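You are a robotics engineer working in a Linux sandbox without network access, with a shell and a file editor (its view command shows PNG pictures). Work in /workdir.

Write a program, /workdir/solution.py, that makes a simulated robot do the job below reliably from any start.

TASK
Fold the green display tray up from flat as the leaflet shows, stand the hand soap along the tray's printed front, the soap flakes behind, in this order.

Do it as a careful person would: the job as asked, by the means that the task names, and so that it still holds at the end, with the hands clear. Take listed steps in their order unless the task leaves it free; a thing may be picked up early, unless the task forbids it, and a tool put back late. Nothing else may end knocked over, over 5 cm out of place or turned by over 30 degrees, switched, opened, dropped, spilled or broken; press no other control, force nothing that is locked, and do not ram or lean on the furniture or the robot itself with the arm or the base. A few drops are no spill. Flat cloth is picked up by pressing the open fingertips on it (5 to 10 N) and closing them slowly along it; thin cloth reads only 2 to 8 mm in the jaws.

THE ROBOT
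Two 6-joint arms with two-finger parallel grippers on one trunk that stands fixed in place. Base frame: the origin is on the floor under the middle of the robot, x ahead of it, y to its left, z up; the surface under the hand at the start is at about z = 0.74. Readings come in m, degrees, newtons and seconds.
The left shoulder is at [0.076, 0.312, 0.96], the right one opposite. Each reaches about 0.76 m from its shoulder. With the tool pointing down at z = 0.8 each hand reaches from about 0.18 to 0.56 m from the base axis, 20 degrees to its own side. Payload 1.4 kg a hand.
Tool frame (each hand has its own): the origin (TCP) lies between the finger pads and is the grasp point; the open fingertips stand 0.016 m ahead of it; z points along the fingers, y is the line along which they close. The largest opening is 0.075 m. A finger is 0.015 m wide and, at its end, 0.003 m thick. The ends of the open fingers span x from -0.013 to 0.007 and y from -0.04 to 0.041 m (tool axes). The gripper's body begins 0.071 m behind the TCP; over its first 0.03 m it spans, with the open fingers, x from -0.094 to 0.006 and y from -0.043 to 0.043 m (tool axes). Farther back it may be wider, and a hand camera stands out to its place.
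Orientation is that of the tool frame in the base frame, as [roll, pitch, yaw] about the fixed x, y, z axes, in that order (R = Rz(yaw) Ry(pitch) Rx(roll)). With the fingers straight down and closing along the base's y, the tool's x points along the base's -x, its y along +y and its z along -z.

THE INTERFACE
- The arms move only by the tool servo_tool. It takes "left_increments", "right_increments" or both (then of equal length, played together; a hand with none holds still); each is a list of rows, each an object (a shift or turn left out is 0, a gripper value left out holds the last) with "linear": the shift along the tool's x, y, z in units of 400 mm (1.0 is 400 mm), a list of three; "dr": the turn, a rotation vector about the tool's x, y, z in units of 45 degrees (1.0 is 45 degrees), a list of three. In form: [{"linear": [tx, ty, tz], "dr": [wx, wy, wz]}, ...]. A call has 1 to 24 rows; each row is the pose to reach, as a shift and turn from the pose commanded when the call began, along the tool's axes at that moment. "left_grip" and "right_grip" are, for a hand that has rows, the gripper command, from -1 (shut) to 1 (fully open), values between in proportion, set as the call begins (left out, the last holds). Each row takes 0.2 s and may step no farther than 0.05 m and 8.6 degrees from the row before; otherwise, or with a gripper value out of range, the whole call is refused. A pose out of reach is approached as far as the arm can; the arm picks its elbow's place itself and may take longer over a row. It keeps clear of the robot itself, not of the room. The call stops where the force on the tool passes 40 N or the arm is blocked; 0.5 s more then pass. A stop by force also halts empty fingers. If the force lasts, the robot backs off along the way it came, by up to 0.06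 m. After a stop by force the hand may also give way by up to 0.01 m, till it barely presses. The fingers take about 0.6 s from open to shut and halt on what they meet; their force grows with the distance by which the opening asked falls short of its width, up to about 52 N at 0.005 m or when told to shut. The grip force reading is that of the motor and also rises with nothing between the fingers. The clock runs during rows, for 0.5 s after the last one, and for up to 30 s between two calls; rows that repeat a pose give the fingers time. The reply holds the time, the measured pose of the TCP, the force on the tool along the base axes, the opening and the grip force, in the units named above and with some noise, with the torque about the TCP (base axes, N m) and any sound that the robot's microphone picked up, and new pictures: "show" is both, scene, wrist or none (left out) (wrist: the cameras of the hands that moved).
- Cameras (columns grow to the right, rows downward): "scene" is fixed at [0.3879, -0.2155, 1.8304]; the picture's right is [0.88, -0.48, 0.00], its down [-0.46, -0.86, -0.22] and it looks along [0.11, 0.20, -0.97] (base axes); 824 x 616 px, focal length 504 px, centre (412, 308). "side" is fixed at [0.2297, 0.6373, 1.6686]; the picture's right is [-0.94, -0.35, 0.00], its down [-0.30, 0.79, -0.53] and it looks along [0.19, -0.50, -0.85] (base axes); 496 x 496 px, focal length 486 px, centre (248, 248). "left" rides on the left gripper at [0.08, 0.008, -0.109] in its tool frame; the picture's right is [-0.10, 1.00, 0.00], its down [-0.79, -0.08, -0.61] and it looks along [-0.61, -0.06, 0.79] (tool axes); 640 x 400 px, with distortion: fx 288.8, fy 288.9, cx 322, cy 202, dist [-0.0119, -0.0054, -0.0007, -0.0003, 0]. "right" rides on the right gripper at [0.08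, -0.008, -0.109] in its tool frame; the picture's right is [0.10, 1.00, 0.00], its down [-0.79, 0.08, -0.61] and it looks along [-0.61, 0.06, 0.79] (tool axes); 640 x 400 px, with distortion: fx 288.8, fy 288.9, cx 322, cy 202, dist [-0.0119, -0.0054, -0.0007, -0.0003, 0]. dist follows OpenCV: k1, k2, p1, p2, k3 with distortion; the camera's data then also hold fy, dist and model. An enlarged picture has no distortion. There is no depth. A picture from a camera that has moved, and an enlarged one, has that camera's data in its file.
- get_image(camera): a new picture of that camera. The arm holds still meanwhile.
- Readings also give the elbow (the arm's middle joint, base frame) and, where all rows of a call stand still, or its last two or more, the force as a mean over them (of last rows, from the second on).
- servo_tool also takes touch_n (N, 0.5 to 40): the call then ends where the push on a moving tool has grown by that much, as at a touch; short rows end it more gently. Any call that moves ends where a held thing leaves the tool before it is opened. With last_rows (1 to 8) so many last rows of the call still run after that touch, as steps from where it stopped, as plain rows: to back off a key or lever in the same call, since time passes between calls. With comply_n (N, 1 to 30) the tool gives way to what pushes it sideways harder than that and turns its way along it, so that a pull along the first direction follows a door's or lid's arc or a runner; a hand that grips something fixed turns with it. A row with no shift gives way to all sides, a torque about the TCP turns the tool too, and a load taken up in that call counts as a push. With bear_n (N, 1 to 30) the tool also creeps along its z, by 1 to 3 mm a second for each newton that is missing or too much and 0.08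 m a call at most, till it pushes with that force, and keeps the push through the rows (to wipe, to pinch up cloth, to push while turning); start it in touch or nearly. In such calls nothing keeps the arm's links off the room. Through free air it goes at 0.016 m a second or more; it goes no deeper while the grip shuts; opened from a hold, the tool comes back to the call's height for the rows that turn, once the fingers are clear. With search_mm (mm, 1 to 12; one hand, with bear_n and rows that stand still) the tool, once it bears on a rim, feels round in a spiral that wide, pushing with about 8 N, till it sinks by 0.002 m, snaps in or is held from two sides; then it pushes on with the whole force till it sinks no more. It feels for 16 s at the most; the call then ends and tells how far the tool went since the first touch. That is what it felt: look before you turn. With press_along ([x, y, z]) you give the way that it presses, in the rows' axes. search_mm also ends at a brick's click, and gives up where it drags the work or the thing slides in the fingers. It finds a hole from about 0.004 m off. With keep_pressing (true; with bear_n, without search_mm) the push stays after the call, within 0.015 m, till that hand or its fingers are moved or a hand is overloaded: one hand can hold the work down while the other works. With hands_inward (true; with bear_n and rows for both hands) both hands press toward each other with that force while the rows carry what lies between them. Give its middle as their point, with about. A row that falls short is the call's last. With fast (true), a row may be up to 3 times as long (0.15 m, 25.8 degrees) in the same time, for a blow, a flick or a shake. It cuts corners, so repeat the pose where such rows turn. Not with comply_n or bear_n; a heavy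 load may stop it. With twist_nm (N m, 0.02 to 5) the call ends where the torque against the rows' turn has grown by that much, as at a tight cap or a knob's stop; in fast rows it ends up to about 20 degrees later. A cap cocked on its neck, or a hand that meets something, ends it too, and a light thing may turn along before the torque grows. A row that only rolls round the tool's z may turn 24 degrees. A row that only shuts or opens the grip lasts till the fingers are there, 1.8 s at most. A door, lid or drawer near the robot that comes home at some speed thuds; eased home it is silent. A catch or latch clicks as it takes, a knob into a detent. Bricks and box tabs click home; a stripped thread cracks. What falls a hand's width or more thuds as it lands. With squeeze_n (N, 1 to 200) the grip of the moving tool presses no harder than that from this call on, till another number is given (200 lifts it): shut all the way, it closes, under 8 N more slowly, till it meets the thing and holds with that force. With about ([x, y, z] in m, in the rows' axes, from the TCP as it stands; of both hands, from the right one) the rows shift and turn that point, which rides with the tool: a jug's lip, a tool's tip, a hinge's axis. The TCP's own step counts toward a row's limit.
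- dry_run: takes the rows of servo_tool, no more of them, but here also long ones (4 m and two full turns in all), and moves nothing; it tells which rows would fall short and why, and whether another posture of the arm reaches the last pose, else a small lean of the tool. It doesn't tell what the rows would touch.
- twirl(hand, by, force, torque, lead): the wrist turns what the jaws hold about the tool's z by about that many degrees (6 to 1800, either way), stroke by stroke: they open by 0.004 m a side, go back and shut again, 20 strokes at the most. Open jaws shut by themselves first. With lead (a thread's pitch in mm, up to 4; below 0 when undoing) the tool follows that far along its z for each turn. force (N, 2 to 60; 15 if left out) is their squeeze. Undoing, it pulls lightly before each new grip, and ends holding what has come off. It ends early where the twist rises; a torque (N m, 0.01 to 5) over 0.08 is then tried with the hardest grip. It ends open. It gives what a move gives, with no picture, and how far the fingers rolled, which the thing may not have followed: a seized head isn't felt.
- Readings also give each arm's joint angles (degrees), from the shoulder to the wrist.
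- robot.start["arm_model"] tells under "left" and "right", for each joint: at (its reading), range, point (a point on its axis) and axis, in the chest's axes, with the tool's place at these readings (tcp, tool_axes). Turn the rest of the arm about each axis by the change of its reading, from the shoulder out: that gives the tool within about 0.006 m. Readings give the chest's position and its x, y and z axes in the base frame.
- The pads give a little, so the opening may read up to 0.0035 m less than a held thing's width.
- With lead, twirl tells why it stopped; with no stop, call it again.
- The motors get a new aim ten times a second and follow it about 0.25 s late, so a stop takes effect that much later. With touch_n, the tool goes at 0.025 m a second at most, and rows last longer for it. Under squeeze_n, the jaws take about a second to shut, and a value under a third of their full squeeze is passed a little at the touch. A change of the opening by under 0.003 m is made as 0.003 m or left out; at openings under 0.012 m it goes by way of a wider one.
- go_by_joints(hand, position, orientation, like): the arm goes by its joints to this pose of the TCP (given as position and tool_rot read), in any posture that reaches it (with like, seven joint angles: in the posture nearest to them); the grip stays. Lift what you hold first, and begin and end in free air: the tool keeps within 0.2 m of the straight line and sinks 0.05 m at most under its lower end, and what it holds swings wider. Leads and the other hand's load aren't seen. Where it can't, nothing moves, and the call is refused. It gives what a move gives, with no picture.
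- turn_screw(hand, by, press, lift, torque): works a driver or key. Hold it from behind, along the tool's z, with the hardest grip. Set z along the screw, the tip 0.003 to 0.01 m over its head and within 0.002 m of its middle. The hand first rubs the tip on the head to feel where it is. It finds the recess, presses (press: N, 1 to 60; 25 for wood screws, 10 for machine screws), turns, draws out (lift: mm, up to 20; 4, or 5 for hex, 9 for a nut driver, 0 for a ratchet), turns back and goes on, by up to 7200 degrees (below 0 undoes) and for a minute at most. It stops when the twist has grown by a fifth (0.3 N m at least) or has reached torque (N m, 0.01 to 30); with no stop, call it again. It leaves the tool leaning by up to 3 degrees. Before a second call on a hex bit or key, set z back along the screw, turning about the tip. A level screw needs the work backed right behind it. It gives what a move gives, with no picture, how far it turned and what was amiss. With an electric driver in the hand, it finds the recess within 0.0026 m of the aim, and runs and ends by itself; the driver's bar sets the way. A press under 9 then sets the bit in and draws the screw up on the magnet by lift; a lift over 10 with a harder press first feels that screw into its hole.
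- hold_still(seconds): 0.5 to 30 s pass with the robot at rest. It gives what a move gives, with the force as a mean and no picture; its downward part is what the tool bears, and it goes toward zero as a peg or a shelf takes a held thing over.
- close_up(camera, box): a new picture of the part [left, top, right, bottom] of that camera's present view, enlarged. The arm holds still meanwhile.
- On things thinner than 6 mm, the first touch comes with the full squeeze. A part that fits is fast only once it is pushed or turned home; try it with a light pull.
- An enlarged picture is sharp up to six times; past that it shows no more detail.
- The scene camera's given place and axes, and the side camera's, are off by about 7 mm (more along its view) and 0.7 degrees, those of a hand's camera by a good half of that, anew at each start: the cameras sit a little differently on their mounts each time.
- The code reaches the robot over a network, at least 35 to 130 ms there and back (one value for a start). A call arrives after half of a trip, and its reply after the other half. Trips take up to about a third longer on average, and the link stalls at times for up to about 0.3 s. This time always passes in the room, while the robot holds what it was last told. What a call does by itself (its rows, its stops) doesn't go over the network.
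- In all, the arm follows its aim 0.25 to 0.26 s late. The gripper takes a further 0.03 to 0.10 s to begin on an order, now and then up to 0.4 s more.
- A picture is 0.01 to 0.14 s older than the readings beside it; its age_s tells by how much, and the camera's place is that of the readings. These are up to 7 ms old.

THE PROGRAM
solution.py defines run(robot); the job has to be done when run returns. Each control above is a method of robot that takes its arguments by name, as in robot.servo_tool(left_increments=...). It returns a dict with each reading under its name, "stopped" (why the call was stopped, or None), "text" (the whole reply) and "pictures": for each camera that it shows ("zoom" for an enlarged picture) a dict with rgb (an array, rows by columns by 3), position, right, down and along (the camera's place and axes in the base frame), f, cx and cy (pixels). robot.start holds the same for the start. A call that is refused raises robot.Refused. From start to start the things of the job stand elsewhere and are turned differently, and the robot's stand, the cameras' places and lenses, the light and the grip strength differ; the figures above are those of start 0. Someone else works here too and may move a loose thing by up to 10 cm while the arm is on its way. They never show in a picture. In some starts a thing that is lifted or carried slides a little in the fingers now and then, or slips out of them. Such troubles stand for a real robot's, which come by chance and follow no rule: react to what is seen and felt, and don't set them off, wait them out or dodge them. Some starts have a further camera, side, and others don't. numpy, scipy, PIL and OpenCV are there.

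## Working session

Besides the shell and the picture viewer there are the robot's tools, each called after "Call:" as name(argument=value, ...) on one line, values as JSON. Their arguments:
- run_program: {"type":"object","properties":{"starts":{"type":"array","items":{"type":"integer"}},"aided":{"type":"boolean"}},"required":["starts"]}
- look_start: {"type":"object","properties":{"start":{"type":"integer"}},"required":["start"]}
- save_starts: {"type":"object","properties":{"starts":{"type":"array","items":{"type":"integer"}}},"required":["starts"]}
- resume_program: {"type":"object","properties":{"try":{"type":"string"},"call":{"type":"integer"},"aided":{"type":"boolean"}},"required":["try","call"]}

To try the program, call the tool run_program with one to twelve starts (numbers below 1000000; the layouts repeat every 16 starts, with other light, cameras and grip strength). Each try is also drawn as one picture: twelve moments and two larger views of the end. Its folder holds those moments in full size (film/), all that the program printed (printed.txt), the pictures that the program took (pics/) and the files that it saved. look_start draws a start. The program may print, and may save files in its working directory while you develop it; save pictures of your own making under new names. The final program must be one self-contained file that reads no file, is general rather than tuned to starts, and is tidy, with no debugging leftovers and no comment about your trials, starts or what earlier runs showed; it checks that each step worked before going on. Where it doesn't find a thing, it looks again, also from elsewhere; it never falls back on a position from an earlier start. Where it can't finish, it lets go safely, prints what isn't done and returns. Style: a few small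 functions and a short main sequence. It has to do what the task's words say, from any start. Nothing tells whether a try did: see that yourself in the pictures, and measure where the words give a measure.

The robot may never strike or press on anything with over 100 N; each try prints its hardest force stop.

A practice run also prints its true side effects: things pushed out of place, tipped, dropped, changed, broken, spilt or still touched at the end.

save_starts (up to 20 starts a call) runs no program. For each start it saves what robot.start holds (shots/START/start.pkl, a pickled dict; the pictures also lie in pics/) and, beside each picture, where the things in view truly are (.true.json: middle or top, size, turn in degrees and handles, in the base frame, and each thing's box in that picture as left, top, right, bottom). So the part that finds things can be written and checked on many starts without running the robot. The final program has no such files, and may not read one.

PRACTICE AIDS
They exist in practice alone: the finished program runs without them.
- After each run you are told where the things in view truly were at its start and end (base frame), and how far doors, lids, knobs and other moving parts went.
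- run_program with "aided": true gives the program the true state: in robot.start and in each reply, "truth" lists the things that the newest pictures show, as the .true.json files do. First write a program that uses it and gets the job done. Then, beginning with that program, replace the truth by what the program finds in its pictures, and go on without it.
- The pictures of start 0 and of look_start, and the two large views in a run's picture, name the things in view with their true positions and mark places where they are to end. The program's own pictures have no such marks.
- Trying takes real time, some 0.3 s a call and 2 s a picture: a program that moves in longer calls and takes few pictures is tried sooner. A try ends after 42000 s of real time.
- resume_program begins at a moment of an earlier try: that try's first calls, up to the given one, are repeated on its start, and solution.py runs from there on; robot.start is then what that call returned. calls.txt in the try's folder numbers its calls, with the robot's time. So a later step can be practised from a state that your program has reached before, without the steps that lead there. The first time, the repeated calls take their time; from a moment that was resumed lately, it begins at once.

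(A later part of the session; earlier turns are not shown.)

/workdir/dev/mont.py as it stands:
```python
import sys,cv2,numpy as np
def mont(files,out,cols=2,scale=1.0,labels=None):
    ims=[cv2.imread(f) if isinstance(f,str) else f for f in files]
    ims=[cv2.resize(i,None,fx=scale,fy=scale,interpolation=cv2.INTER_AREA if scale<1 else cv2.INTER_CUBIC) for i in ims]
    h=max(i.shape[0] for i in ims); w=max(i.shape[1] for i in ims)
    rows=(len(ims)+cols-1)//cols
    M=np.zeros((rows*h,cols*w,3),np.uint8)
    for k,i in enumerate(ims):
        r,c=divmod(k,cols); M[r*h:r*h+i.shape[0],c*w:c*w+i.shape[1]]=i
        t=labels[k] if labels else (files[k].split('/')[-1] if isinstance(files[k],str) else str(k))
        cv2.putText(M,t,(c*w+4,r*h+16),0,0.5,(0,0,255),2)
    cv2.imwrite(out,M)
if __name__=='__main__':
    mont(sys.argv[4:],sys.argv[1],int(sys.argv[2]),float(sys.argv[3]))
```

View /workdir/v/a.png

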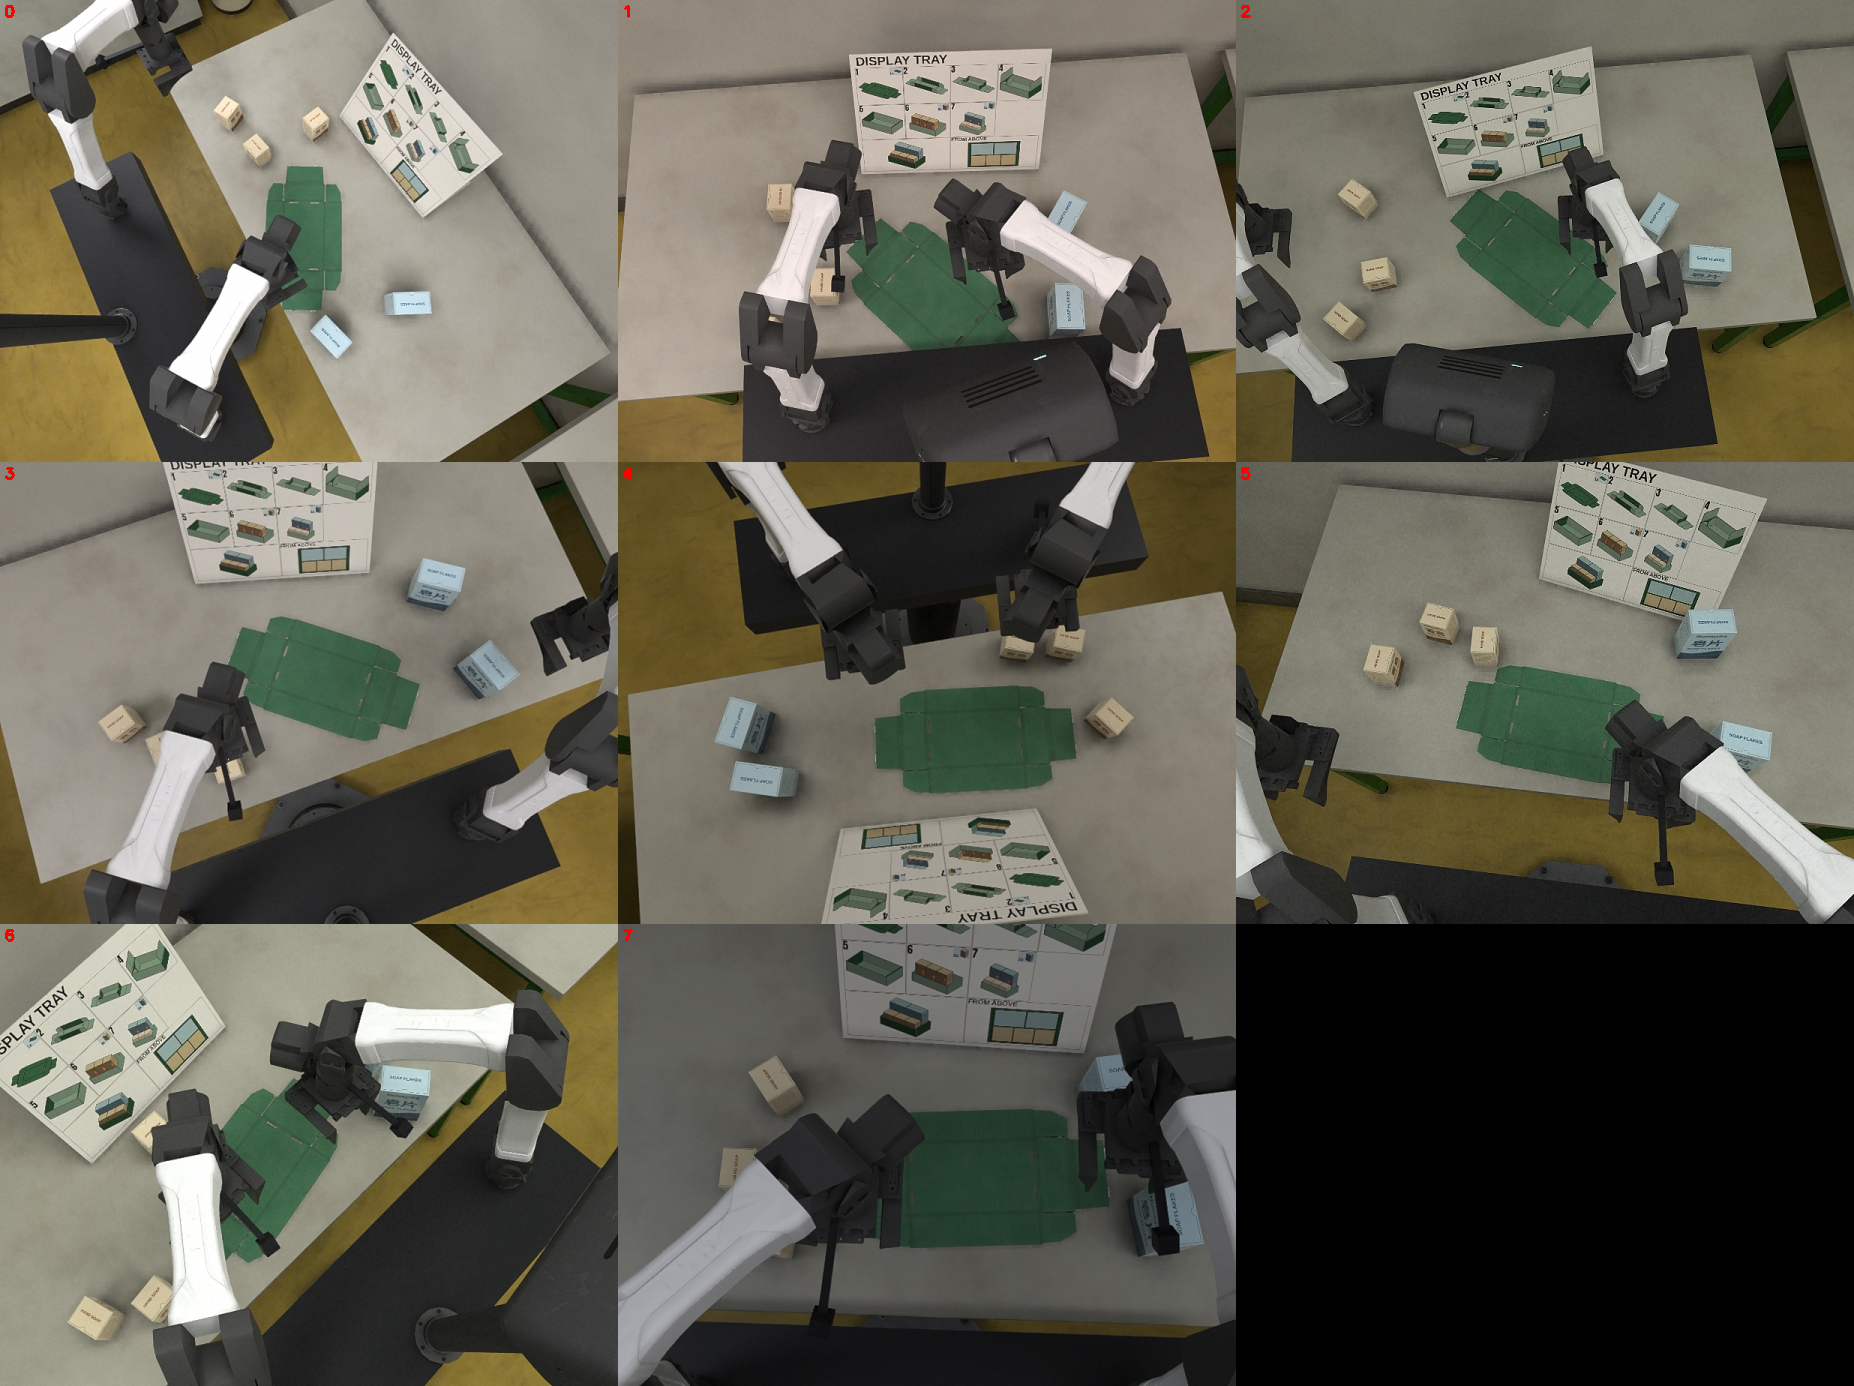

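View /workdir/v/b.png

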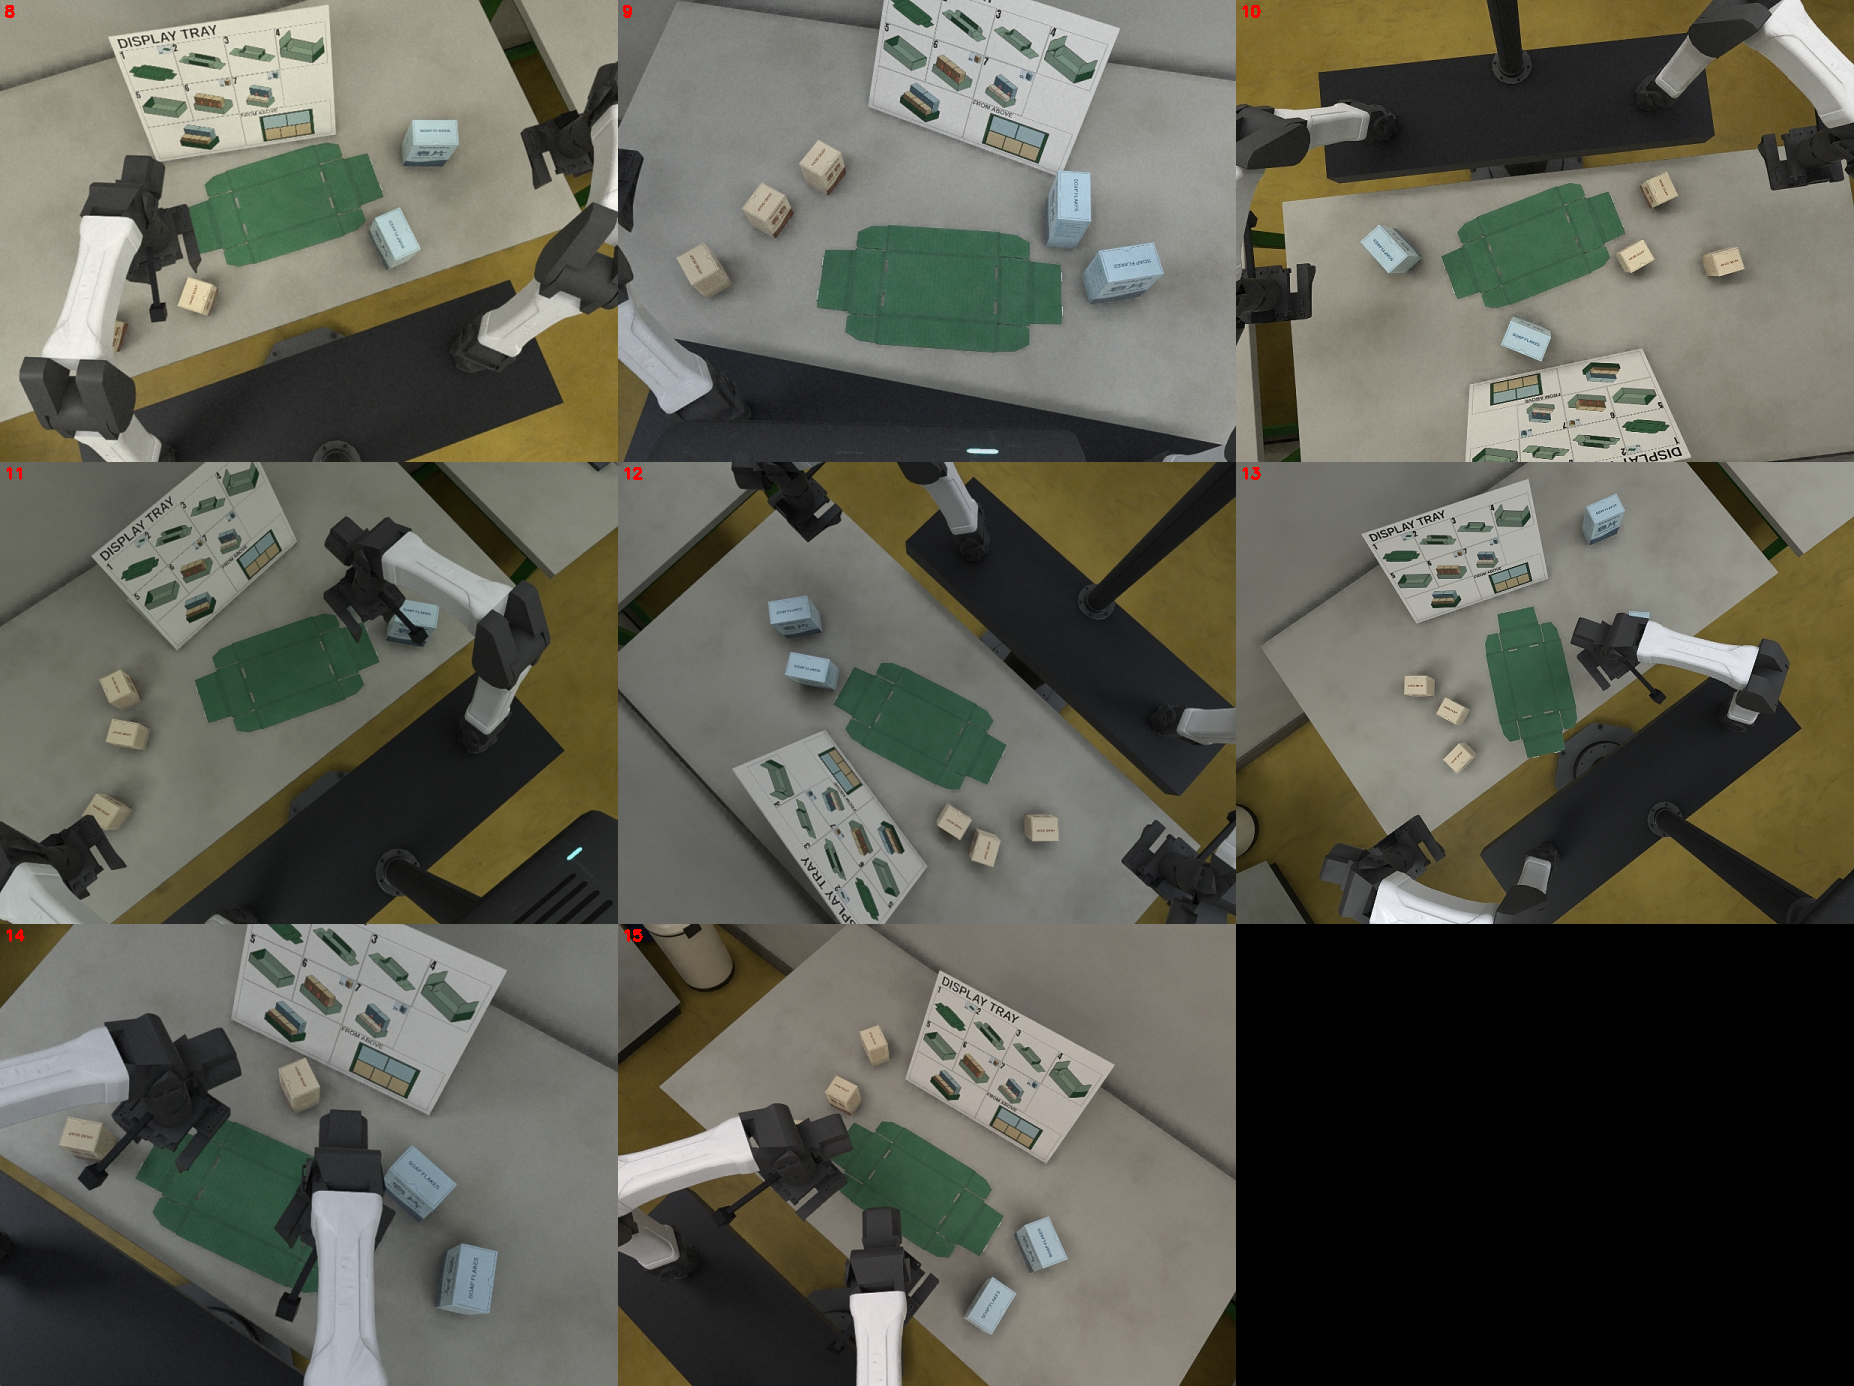

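```bash
cd /workdir; cat > solution.py <<'E'
import cv2, numpy as np
def run(robot):
    def z(name,box):
        r=robot.close_up(camera='scene',box=box)
        p=r['pictures']['zoom']
        print(name,{k:(v if k!='rgb' else v.shape) for k,v in p.items()})
        cv2.imwrite(name+'.png',p['rgb'][:,:,::-1])
    z('leaf',[130,0,460,230])
    z('leafa',[140,30,300,150])
    z('leafb',[290,10,450,130])
    z('leafc',[150,100,310,220])
    z('leafd',[290,80,450,200])
    z('tray',[240,160,540,380])
E
```

```text
(no output)
```

Call:
run_program(starts=[8], aided=true)

```text
start 8: the program ran to its end; ended at 0 s after 6 calls; force stops 0; side effects: none; picture: runs/002_start8/film.png
truly, at the start (base frame, m): green display tray middle [0.489, -0.07, 0.741], turned 89.0 degrees; hand soap box middle [0.328, 0.37, 0.78], turned -32.0 degrees; hand soap box middle [0.494, 0.279, 0.78], turned -84.0 degrees; hand soap box middle [0.339, 0.166, 0.78], turned -36.0 degrees; soap flakes box middle [0.318, -0.257, 0.802], turned 5.0 degrees; soap flakes box middle [0.495, -0.41, 0.802], turned -109.0 degrees; green display tray right back ear middle [0.405, 0.064, 0.741], turned to 0.0 degrees (shut 90.0, open 0.0); green display tray right inner wall middle [0.493, 0.125, 0.741], turned to 0.0 degrees (shut 90.0, open 0.0); green display tray right wall top middle [0.492, 0.095, 0.741], turned to 0.0 degrees (shut 90.0, open 0.0); green display tray right outer wall middle [0.492, 0.065, 0.741], turned to 0.0 degrees (shut 90.0, open 0.0); green display tray back wall middle [0.401, -0.068, 0.741], turned to 0.0 degrees (shut 90.0, open 0.0); green display tray right front ear middle [0.578, 0.061, 0.741], turned to 0.0 degrees (shut 90.0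, open 0.0); green display tray front wall middle [0.577, -0.071, 0.741], turned to 0.0 degrees (shut 90.0, open 0.0); green display tray left inner wall middle [0.485, -0.264, 0.741], turned to 0.0 degrees (shut 90.0, open 0.0); green display tray left back ear middle [0.4, -0.2, 0.741], turned to 0.0 degrees (shut 90.0, open 0.0); green display tray left wall top middle [0.486, -0.234, 0.741], turned to 0.0 degrees (shut 90.0, open 0.0)
truly, at the end (base frame, m): green display tray middle [0.489, -0.07, 0.741], turned 89.0 degrees; hand soap box middle [0.328, 0.37, 0.78], turned -32.0 degrees; hand soap box middle [0.494, 0.279, 0.78], turned -84.0 degrees; hand soap box middle [0.339, 0.166, 0.78], turned -36.0 degrees; soap flakes box middle [0.318, -0.257, 0.802], turned 5.0 degrees; soap flakes box middle [0.495, -0.41, 0.802], turned -109.0 degrees; green display tray right back ear middle [0.405, 0.064, 0.741], turned to 0.0 degrees (shut 90.0, open 0.0); green display tray right inner wall middle [0.493, 0.125, 0.741], turned to 0.0 degrees (shut 90.0, open 0.0); green display tray right wall top middle [0.492, 0.095, 0.741], turned to 0.0 degrees (shut 90.0, open 0.0); green display tray right outer wall middle [0.492, 0.065, 0.741], turned to 0.0 degrees (shut 90.0, open 0.0); green display tray back wall middle [0.401, -0.068, 0.741], turned to 0.0 degrees (shut 90.0, open 0.0); green display tray right front ear middle [0.578, 0.061, 0.741], turned to 0.0 degrees (shut 90.0, open 0.0); green display tray front wall middle [0.577, -0.071, 0.741], turned to 0.0 degrees (shut 90.0, open 0.0); green display tray left inner wall middle [0.485, -0.264, 0.741], turned to 0.0 degrees (shut 90.0, open 0.0); green display tray left back ear middle [0.4, -0.2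, 0.741], turned to 0.0 degrees (shut 90.0, open 0.0); green display tray left wall top middle [0.486, -0.234, 0.741], turned to 0.0 degrees (shut 90.0, open 0.0)
truly, parts that move: green display tray right back ear turns from 90 (shut) to 0 (open) degrees: 0 at the start, 0 to 0 on the way, 0 at the end; green display tray right inner wall turns from 90 (shut) to 0 (open) degrees: 0 at the start, 0 to 0 on the way, 0 at the end; green display tray right wall top turns from 90 (shut) to 0 (open) degrees: 0 at the start, 0 to 0 on the way, 0 at the end; green display tray right outer wall turns from 90 (shut) to 0 (open) degrees: 0 at the start, 0 to 0 on the way, 0 at the end; green display tray back wall turns from 90 (shut) to 0 (open) degrees: 0 at the start, 0 to 0 on the way, 0 at the end; green display tray right front ear turns from 90 (shut) to 0 (open) degrees: 0 at the start, 0 to 0 on the way, 0 at the end; green display tray front wall turns from 90 (shut) to 0 (open) degrees: 0 at the start, 0 to 0 on the way, 0 at the end; green display tray left inner wall turns from 90 (shut) to 0 (open) degrees: 0 at the start, 0 to 0 on the way, 0 at the end
leaf {'position': array([ 0.1604, -0.0269,  1.8256]), 'right': array([-0.3242, -0.946 ,  0.    ]), 'down': array([-0.9205,  0.3155, -0.2307]), 'along': array([ 0.2182, -0.0748, -0.973 ]), 'f': 1659.1, 'cx': 704.1, 'cy': 769.1, 'age_s': 0.062, 'rgb': (616, 824, 3)}
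leafa {'position': array([ 0.1604, -0.0269,  1.8256]), 'right': array([-0.3242, -0.946 ,  0.    ]), 'down': array([-0.9205,  0.3155, -0.2307]), 'along': array([ 0.2182, -0.0748, -0.973 ]), 'f': 3410.9, 'cx': 1397.6, 'cy': 1427.1, 'age_s': 0.076, 'rgb': (616, 824, 3)}
leafb {'position': array([ 0.1604, -0.0269,  1.8256]), 'right': array([-0.3242, -0.946 ,  0.    ]), 'down': array([-0.9205,  0.3155, -0.2307]), 'along': array([ 0.2182, -0.0748, -0.973 ]), 'f': 3410.9, 'cx': 627.6, 'cy': 1529.7, 'age_s': 0.089, 'rgb': (616, 824, 3)}
leafc {'position': array([ 0.1604, -0.0269,  1.8256]), 'right': array([-0.3242, -0.946 ,  0.    ]), 'down': array([-0.9205,  0.3155, -0.2307]), 'along': array([ 0.2182, -0.0748, -0.973 ]), 'f': 3410.9, 'cx': 1346.3, 'cy': 1067.7, 'age_s': 0.102, 'rgb': (616, 824, 3)}
leafd {'position': array([ 0.1604, -0.0269,  1.8256]), 'right': array([-0.3242, -0.946 ,  0.    ]), 'down': array([-0.9205,  0.3155, -0.2307]), 'along': array([ 0.2182, -0.0748, -0.973 ]), 'f': 3410.9, 'cx': 627.6, 'cy': 1170.4, 'age_s': 0.115, 'rgb': (616, 824, 3)}
tray {'position': array([ 0.1604, -0.0269,  1.8256]), 'right': array([-0.3242, -0.946 ,  0.    ]), 'down': array([-0.9205,  0.3155, -0.2307]), 'along': array([ 0.2182, -0.0748, -0.973 ]), 'f': 1825.0, 'cx': 472.4, 'cy': 412.4, 'age_s': 0.052, 'rgb': (616, 824, 3)}
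```

```bash
cd /workdir; ls -R runs/002_start8 | head -50; cd runs/002_start8; python3 ../../dev/mont.py ../../v/a.png 2 1 leafa.png leafb.png leafc.png leafd.png
```

```text
runs/002_start8:
calls.txt
film
film.png
leaf.png
leafa.png
leafb.png
leafc.png
leafd.png
pics
printed.txt
solution.py
tray.png

runs/002_start8/film:
00_0s.png
01_0s.png
02_0s.png
03_0s.png
04_0s.png
05_0s.png
06_0s.png
07_0s.png
08_0s.png
09_0s.png
10_0s.png
11_0s.png

runs/002_start8/pics:
000_left.json
000_left.png
000_right.json
000_right.png
000_scene.json
000_scene.png
000_side.json
000_side.png
001_zoom.json
001_zoom.png
002_zoom.json
002_zoom.png
003_zoom.json
003_zoom.png
004_zoom.json
004_zoom.png
005_zoom.json
005_zoom.png
006_zoom.json
006_zoom.png
```

View /workdir/v/a.png

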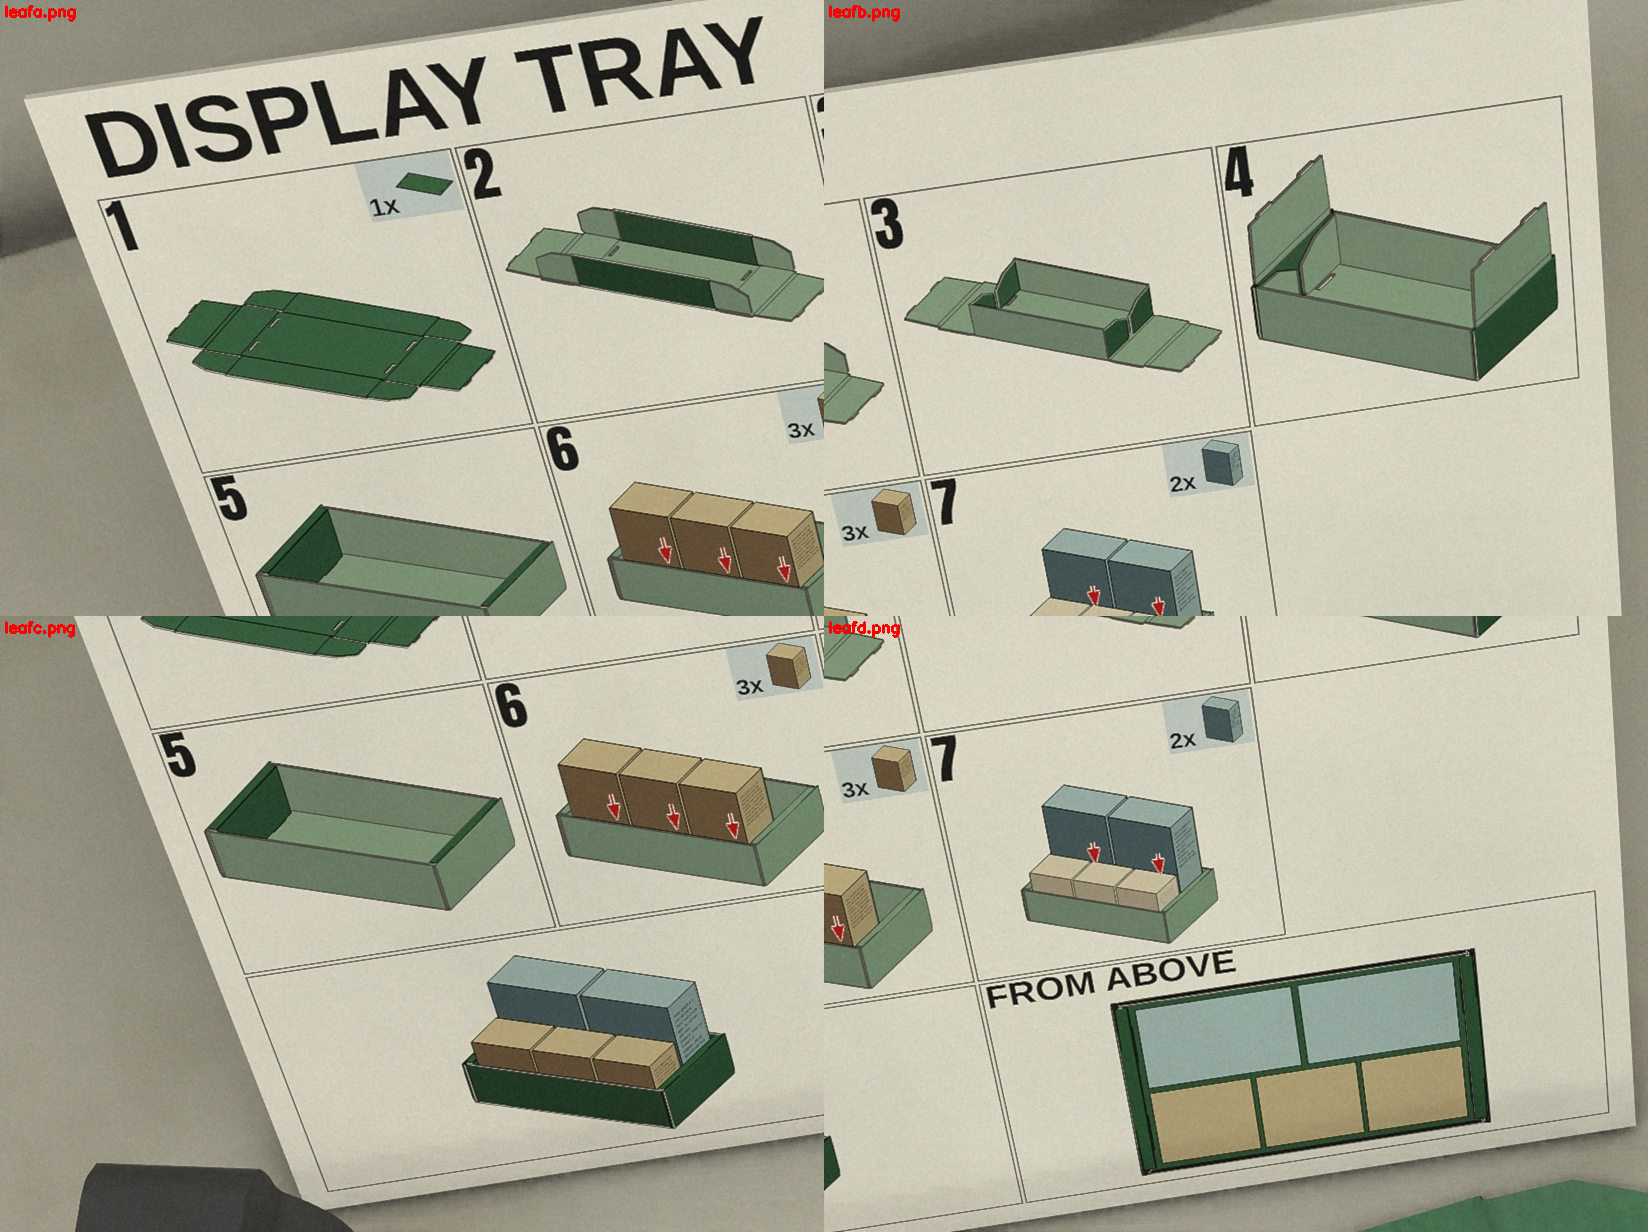

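View /workdir/runs/002_start8/tray.png

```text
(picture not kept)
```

```bash
cd /workdir; cat > dev/lib0.py <<'E'
import time
import cv2
import numpy as np
from scipy.spatial.transform import Rotation as Rot
np.set_printoptions(precision=4, suppress=True, linewidth=200)
X, Y, Z = np.eye(3)
def unit(v):
    v=np.asarray(v,float); return v/np.linalg.norm(v)
def rot(axis,deg):
    return Rot.from_rotvec(unit(axis)*np.radians(deg)).as_matrix()
def pose(R,p):
    T=np.eye(4); T[:3,:3]=R; T[:3,3]=p; return T
def inv(T):
    return pose(T[:3,:3].T,-T[:3,:3].T@T[:3,3])
def rvec(R): return Rot.from_matrix(R).as_rotvec()
def rpy(R): return Rot.from_matrix(R).as_euler('xyz',degrees=True)
DOWN=np.diag([-1.,1,-1])
class Kin:
    def __init__(s,start,hand):
        m=start['arm_model'][hand]; k=[0,1,3,4,5,6]
        C=pose(np.array(start['chest axes']).T,start['chest position'])
        s.at=np.array(m['at'])[k]; s.lim=np.array(m['range'])[k]
        s.pt=np.array(m['point'])[k]@C[:3,:3].T+C[:3,3]
        s.ax=np.array([unit(a) for a in np.array(m['axis'])[k]@C[:3,:3].T])
        U,_,Vt=np.linalg.svd(np.array(m['tool_axes']).T)
        s.T0=C@pose(U@Vt,m['tcp'])
    def chain(s,q):
        T=np.eye(4); P=[];A=[]
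        for p,a,d in zip(s.pt,s.ax,np.radians(q-s.at)):
            P.append(T[:3,:3]@p+T[:3,3]); A.append(T[:3,:3]@a)
            R=cv2.Rodrigues(a*d)[0]; T=T@pose(R,p-R@p)
        return T@s.T0,np.array(P),np.array(A)
    def fk(s,q): return s.chain(q)[0]
    def ik(s,T,q,it=60):
        q=np.array(q,float)
        for _ in range(it):
            F,P,A=s.chain(q)
            e=np.r_[T[:3,3]-F[:3,3],0.2*cv2.Rodrigues(T[:3,:3]@F[:3,:3].T)[0].ravel()]
            if np.linalg.norm(e)<1e-4: break
            J=np.r_[np.cross(A,F[:3,3]-P).T,0.2*A.T]
            dq=np.degrees(J.T@np.linalg.solve(J@J.T+1e-4*np.eye(6),e))
            q=np.clip(q+dq*min(1,20/np.abs(dq).max()),s.lim[:,0],s.lim[:,1])
        return q,np.linalg.norm(e)
    def margin(s,q): return np.minimum(q-s.lim[:,0],s.lim[:,1]-q).min()
class Bot:
    def __init__(s,robot):
        s.r=robot; s.last=robot.start
        s.cmd={h:s.meas(h) for h in('left','right')}
    def meas(s,h):
        return pose(Rot.from_euler('xyz',s.last[h+'_tool_rot'],degrees=True).as_matrix(),s.last[h+'_position'])
    def q(s,h): return np.array(s.last[h+'_joint angles'])[[0,1,3,4,5,6]]
    def call(s,name,**k):
        r=getattr(s.r,name)(**k)
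        if 'left_position' in r: s.last=r
        return r
    def move(s,step=0.03,astep=7,hold=0,**k):
        paths={h:k.pop(h) for h in('left','right') if h in k}
        paths={h:[p] if isinstance(p,np.ndarray) else list(p) for h,p in paths.items()}
        rows={h:[] for h in paths}
        prev={h:s.cmd[h] for h in paths}
        for i in range(max(len(p) for p in paths.values())):
            nx={h:p[min(i,len(p)-1)] for h,p in paths.items()}
            n=max(max(np.linalg.norm(nx[h][:3,3]-prev[h][:3,3])/step,np.degrees(np.linalg.norm(rvec(prev[h][:3,:3].T@nx[h][:3,:3])))/astep) for h in paths)
            n=max(1,int(np.ceil(n-1e-6)))
            for h in paths:
                a,b=prev[h],nx[h]; w=rvec(a[:3,:3].T@b[:3,:3])
                rows[h]+=[pose(a[:3,:3]@Rot.from_rotvec(w*j/n).as_matrix(),a[:3,3]+(b[:3,3]-a[:3,3])*j/n) for j in range(1,n+1)]
            prev=nx
        for h in rows: rows[h]+=[rows[h][-1]]*hold
        N=len(rows[h]); show=k.pop('show',None)
        for i in range(0,N,24):
            a=dict(k)
            for h in rows:
                D=[inv(s.cmd[h])@T for T in rows[h][i:i+24]]
                a[h+'_increments']=[{'linear':(d[:3,3]/0.4).tolist(),'dr':(np.degrees(rvec(d[:3,:3]))/45).tolist()} for d in D]
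            if show and i+24>=N: a['show']=show
            r=s.call('servo_tool',**a)
            if r['stopped']:
                print('STOP',r['stopped'])
                for h in rows: s.cmd[h]=s.meas(h)
                return r
            for h in rows: s.cmd[h]=rows[h][i:i+24][-1]
        return r
    def state(s,h,tag=''):
        M=s.meas(h); C=s.cmd[h]
        print(tag,h,'p',M[:3,3],'err mm',((M-C)[:3,3]*1000).round(1),'deg',np.degrees(rvec(M[:3,:3]@C[:3,:3].T)).round(1),'F',s.last[h+'_contact_force'],'w',s.last[h+'_grip_width'])
def project(cam,P):
    d=np.asarray(P,float)-cam['position']
    x,y,z=d@cam['right'],d@cam['down'],d@cam['along']
    return np.stack([cam['cx']+cam['f']*x/z,cam['cy']+cam['f']*y/z],-1)
def zoom(b,camname,P,half,name=None):
    cam=b.r.start['pictures'][camname]
    u,v=project(cam,P); w=half*cam['f']/((P-cam['position'])@cam['along'])
    H,W=cam['rgb'].shape[:2]; h=w*H/W
    u=np.clip(u,w,W-w); v=np.clip(v,h,H-h)
    r=b.r.close_up(camera=camname,box=[int(u-w),int(v-h),int(u+w),int(v+h)])
    if name: cv2.imwrite(name+'.png',r['pictures']['zoom']['rgb'][:,:,::-1])
    return r
E
cat > dev/e1.py <<'E'
def run(robot):
    b=Bot(robot)
    h='right'
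    print(robot.start['pictures'].keys())
    P=np.array([0.50,-0.05,1.15])
    d=unit([0.44,0.25,0])
    Rs={'a':np.c_[Z,np.cross(d,Z),d]}
    Rs['b']=Rs['a']@rot(Z,90)
    Rs['c']=Rs['a']@rot(Z,-90)
    for n,R in Rs.items():
        for g in (1,-1):
            r=b.move(right=pose(R,P),right_grip=g,step=0.045,astep=8,hold=2,show='wrist' if n=='a' else 'none')
            if n=='a' and g==1: print(r['text'][:1500], r.keys())
            b.state(h,n)
            if g==1 or n=='a': zoom(b,'scene',P-0.04*d,0.11,f'g_{n}{g}')
    print(robot.dry_run(right_increments=[{'linear':[0,0,2]}])['text'])
E
cat dev/lib0.py dev/e1.py > solution.py
```

```text
(no output)
```

Call:
run_program(starts=[9])

```text
start 9: the program ran to its end; ended at 16 s after 12 calls; force stops 0; side effects: none; picture: runs/003_start9/film.png
truly, at the start (base frame, m): green display tray middle [0.363, 0.035, 0.741], turned -83.0 degrees; hand soap box middle [0.301, 0.449, 0.78], turned 45.0 degrees; hand soap box middle [0.436, 0.372, 0.78], turned 161.0 degrees; hand soap box middle [0.543, 0.295, 0.78], turned -22.0 degrees; soap flakes box middle [0.421, -0.271, 0.802], turned 110.0 degrees; soap flakes box middle [0.526, -0.168, 0.802], turned -174.0 degrees; green display tray right inner wall middle [0.386, -0.158, 0.741], turned to 0.0 degrees (shut 90.0, open 0.0); green display tray left inner wall middle [0.341, 0.227, 0.741], turned to 0.0 degrees (shut 90.0, open 0.0); green display tray right wall top middle [0.383, -0.129, 0.741], turned to 0.0 degrees (shut 90.0, open 0.0); green display tray right front ear middle [0.293, -0.107, 0.741], turned to 0.0 degrees (shut 90.0, open 0.0); green display tray left wall top middle [0.344, 0.198, 0.741], turned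 to 0.0 degrees (shut 90.0, open 0.0); green display tray right outer wall middle [0.379, -0.1, 0.741], turned to 0.0 degrees (shut 90.0, open 0.0); green display tray left outer wall middle [0.348, 0.169, 0.741], turned to 0.0 degrees (shut 90.0, open 0.0)
truly, at the end (base frame, m): green display tray middle [0.363, 0.035, 0.741], turned -83.0 degrees; hand soap box middle [0.301, 0.449, 0.78], turned 45.0 degrees; hand soap box middle [0.436, 0.372, 0.78], turned 161.0 degrees; hand soap box middle [0.543, 0.295, 0.78], turned -22.0 degrees; soap flakes box middle [0.421, -0.271, 0.802], turned 110.0 degrees; soap flakes box middle [0.526, -0.168, 0.802], turned -174.0 degrees; green display tray right inner wall middle [0.386, -0.158, 0.741], turned to 0.0 degrees (shut 90.0, open 0.0); green display tray right wall top middle [0.383, -0.129, 0.741], turned to 0.0 degrees (shut 90.0, open 0.0); green display tray right front ear middle [0.293, -0.107, 0.741], turned to 0.0 degrees (shut 90.0, open 0.0); green display tray left inner wall middle [0.341, 0.227, 0.741], turned to 0.0 degrees (shut 90.0, open 0.0); green display tray right outer wall middle [0.379, -0.1, 0.741], turned to 0.0 degrees (shut 90.0, open 0.0); green display tray left wall top middle [0.344, 0.198, 0.741], turned to 0.0 degrees (shut 90.0, open 0.0); green display tray right back ear middle [0.465, -0.087, 0.741], turned to 0.0 degrees (shut 90.0, open 0.0); green display tray left outer wall middle [0.348, 0.169, 0.741], turned to 0.0 degrees (shut 90.0, open 0.0)
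truly, parts that move: green display tray right inner wall turns from 90 (shut) to 0 (open) degrees: 0 at the start, 0 to 0 on the way, 0 at the end; green display tray left inner wall turns from 90 (shut) to 0 (open) degrees: 0 at the start, 0 to 0 on the way, 0 at the end; green display tray right wall top turns from 90 (shut) to 0 (open) degrees: 0 at the start, 0 to 0 on the way, 0 at the end; green display tray right front ear turns from 90 (shut) to 0 (open) degrees: 0 at the start, 0 to 0 on the way, 0 at the end; green display tray left wall top turns from 90 (shut) to 0 (open) degrees: 0 at the start, 0 to 0 on the way, 0 at the end; green display tray right outer wall turns from 90 (shut) to 0 (open) degrees: 0 at the start, 0 to 0 on the way, 0 at the end; green display tray left outer wall turns from 90 (shut) to 0 (open) degrees: 0 at the start, 0 to 0 on the way, 0 at the end; green display tray right back ear turns from 90 (shut) to 0 (open) degrees: 0 at the start, 0 to 0 on the way, 0 at the end
dict_keys(['scene', 'right', 'left', 'side'])
time_s: 1.2
left_position: [0.3001, 0.5533, 0.9523]
left_tool_rot: [179.2, 0.2, -179.3]
left_contact_force: [0.4, 1.3, 0.1]
left_torque: [-0.01, 0.01, 0.01]
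left_grip_width: 0.0749
left_gripper_force: 0.1
left_joint angles: [-41.6, 23.7, 0.0, 82.1, 73.5, 90.4, -40.9]
left_elbow: [0.1542, 0.3841, 1.2018]
right_position: [0.3032, -0.3927, 0.9981]
right_tool_rot: [168.2, -5.2, 166.9]
right_contact_force: [-6.0, 2.3, -3.0]
right_torque: [-0.09, -0.04, 0.1]
right_grip_width: 0.0749
right_gripper_force: 0.1
right_joint angles: [-25.5, 13.5, 0.0, 87.3, 86.8, 79.5, -12.5]
right_elbow: [0.134, -0.335, 1.2169]
right hand out of reach, approached as far as the arm can: row 3 (row 3: joint 4 at its end (1 is at the shoulder); short by 0.011 m and 4.0 degrees)
right joints allow a turn about the tool's z of: [130.0, -110.0]
chest position: [0.0002, 0.0, 0.96]
chest axes: [[1.0, 0.0, 0.0], [0.0, 1.0, 0.0], [0.0, 0.0, 1.0]] dict_keys(['stopped', 'text', 'time_s', 'left_position', 'left_tool_rot', 'left_contact_force', 'left_torque', 'left_grip_width', 'left_gripper_force', 'left_joint angles', 'left_elbow', 'right_position', 'right_tool_rot', 'right_contact_force', 'right_torque', 'right_grip_width', 'right_gripper_force', 'right_joint angles', 'right_elbow', 'right hand out of reach, approached as far as the arm can', "right joints allow a turn about the tool's z of", 'chest position', 'chest axes', 'pictures'])
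a right p [ 0.3032 -0.3927  0.9981] err mm [-196.8 -342.7 -151.9] deg [-97.6 -24.6  98. ] F [-6.0, 2.3, -3.0] w 0.0749
a right p [ 0.3027 -0.3899  0.9991] err mm [-197.3 -339.9 -150.9] deg [-96.8 -24.4  97.2] F [-4.7, 2.3, -2.6] w 0.0
b right p [ 0.3077 -0.3871  0.9982] err mm [-192.3 -337.1 -151.8] deg [-95.2 -25.9  97.1] F [4.9, -3.6, 2.2] w 0.0749
b right p [ 0.3072 -0.387   0.9981] err mm [-192.8 -337.  -151.9] deg [-95.1 -25.5  96.9] F [4.5, -3.7, 2.1] w 0.0
c right p [ 0.3071 -0.3928  0.9973] err mm [-192.9 -342.8 -152.7] deg [-96.1 -23.   96.5] F [3.7, -2.4, 2.6] w 0.0746
c right p [ 0.3072 -0.3923  0.9972] err mm [-192.8 -342.3 -152.8] deg [-96.  -23.1  96.7] F [3.6, -1.5, 0.6] w 0.0
right hand would fall short: row 1 (row 1: joint 2 at its end (1 is at the shoulder); short by 0.117 m and 0.0 degrees; no clear posture reaches the last pose from here)
```

```bash
cd /workdir; cat >> dev/lib0.py <<'E'
def go(b,h,T,q0=None,**k):
    K=Kin(b.r.start,h) if not hasattr(b,'K') else b.K[h]
    qa=K.ik(b.cmd[h],b.q(h))[0]
    qb,e=K.ik(T,qa if q0 is None else q0,200)
    if e>1e-3: print('IK err',e,qb)
    n=max(1,int(np.abs(qb-qa).max()/6))
    Ts=[K.fk(qa+(qb-qa)*i/n) for i in range(1,n+1)]
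    k.setdefault('step',0.045);k.setdefault('astep',8)
    return b.move(**{h:Ts},**k)
E
cat > dev/e1.py <<'E'
def run(robot):
    b=Bot(robot)
    h='right'
    P=np.array([0.50,-0.05,1.2])
    d=unit([0.44,0.25,0])
    Rs={'a':np.c_[-Z,np.cross(d,-Z),d]}
    Rs['b']=Rs['a']@rot(Z,90)
    Rs['c']=Rs['a']@rot(Z,-90)
    for n,R in Rs.items():
        go(b,h,pose(R,P))
        for g in (1,-1):
            r=b.move(right=pose(R,P),right_grip=g,step=0.045,astep=8,hold=2,show='wrist' if n=='a' else 'none')
            b.state(h,n)
            if g==1 or n=='a': zoom(b,'scene',P-0.05*d,0.11,f'g_{n}{g}')
E
cat dev/lib0.py dev/e1.py > solution.py
```

```text
(no output)
```

Call:
run_program(starts=[9])

```text
start 9: the program ran to its end; ended at 25 s after 14 calls; force stops 0; side effects: none; picture: runs/004_start9/film.png
truly, at the start (base frame, m): green display tray middle [0.363, 0.035, 0.741], turned -83.0 degrees; hand soap box middle [0.301, 0.449, 0.78], turned 45.0 degrees; hand soap box middle [0.436, 0.372, 0.78], turned 161.0 degrees; hand soap box middle [0.543, 0.295, 0.78], turned -22.0 degrees; soap flakes box middle [0.421, -0.271, 0.802], turned 110.0 degrees; soap flakes box middle [0.526, -0.168, 0.802], turned -174.0 degrees; green display tray right inner wall middle [0.386, -0.158, 0.741], turned to 0.0 degrees (shut 90.0, open 0.0); green display tray left inner wall middle [0.341, 0.227, 0.741], turned to 0.0 degrees (shut 90.0, open 0.0); green display tray right wall top middle [0.383, -0.129, 0.741], turned to 0.0 degrees (shut 90.0, open 0.0); green display tray right front ear middle [0.293, -0.107, 0.741], turned to 0.0 degrees (shut 90.0, open 0.0); green display tray left wall top middle [0.344, 0.198, 0.741], turned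 to 0.0 degrees (shut 90.0, open 0.0); green display tray right outer wall middle [0.379, -0.1, 0.741], turned to 0.0 degrees (shut 90.0, open 0.0); green display tray left outer wall middle [0.348, 0.169, 0.741], turned to 0.0 degrees (shut 90.0, open 0.0)
truly, at the end (base frame, m): green display tray middle [0.363, 0.035, 0.741], turned -83.0 degrees; hand soap box middle [0.301, 0.449, 0.78], turned 45.0 degrees; hand soap box middle [0.436, 0.372, 0.78], turned 161.0 degrees; hand soap box middle [0.543, 0.295, 0.78], turned -22.0 degrees; soap flakes box middle [0.421, -0.271, 0.802], turned 110.0 degrees; soap flakes box middle [0.526, -0.168, 0.802], turned -174.0 degrees; green display tray left inner wall middle [0.341, 0.227, 0.741], turned to 0.0 degrees (shut 90.0, open 0.0); green display tray left wall top middle [0.344, 0.198, 0.741], turned to 0.0 degrees (shut 90.0, open 0.0); green display tray left outer wall middle [0.348, 0.169, 0.741], turned to 0.0 degrees (shut 90.0, open 0.0)
truly, parts that move: green display tray right inner wall turns from 90 (shut) to 0 (open) degrees: 0 at the start, 0 to 0 on the way, 0 at the end; green display tray left inner wall turns from 90 (shut) to 0 (open) degrees: 0 at the start, 0 to 0 on the way, 0 at the end; green display tray right wall top turns from 90 (shut) to 0 (open) degrees: 0 at the start, 0 to 0 on the way, 0 at the end; green display tray right front ear turns from 90 (shut) to 0 (open) degrees: 0 at the start, 0 to 0 on the way, 0 at the end; green display tray left wall top turns from 90 (shut) to 0 (open) degrees: 0 at the start, 0 to 0 on the way, 0 at the end; green display tray right outer wall turns from 90 (shut) to 0 (open) degrees: 0 at the start, 0 to 0 on the way, 0 at the end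; green display tray left outer wall turns from 90 (shut) to 0 (open) degrees: 0 at the start, 0 to 0 on the way, 0 at the end; green display tray right back ear turns from 90 (shut) to 0 (open) degrees: 0 at the start, 0 to 0 on the way, 0 at the end
a right p [ 0.5051 -0.0515  1.1925] err mm [ 5.1 -1.5 -7.5] deg [-1.2  0.9 -0.3] F [5.8, 3.2, 3.3] w 0.0749
a right p [ 0.5049 -0.0513  1.1925] err mm [ 4.9 -1.3 -7.5] deg [-1.2  0.9 -0.2] F [5.1, 3.0, 2.9] w 0.0
b right p [ 0.501  -0.0486  1.198 ] err mm [ 1.   1.4 -2. ] deg [-0.6  0.3 -0.2] F [3.1, 1.8, 1.8] w 0.0749
b right p [ 0.501  -0.0487  1.1978] err mm [ 1.   1.3 -2.2] deg [-0.6  0.3 -0.3] F [2.8, 1.6, 2.9] w 0.0
c right p [ 0.5024 -0.0511  1.1982] err mm [ 2.4 -1.1 -1.8] deg [0.3 0.7 0.2] F [1.4, -1.2, -0.1] w 0.0746
c right p [ 0.5023 -0.051   1.1982] err mm [ 2.3 -1.  -1.8] deg [0.3 0.7 0.2] F [-0.1, -0.1, 0.6] w 0.0
```

```bash
cd /workdir/runs/004_start9; python3 ../../dev/mont.py ../../v/a.png 2 1 g_a1.png g_a-1.png g_b1.png g_c1.png; ls pics
```

```text
000_left.json
000_left.png
000_right.json
000_right.png
000_scene.json
000_scene.png
000_side.json
000_side.png
002_right.json
002_right.png
004_zoom.json
004_zoom.png
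005_right.json
005_right.png
006_zoom.json
006_zoom.png
010_zoom.json
010_zoom.png
016_zoom.json
016_zoom.png
```

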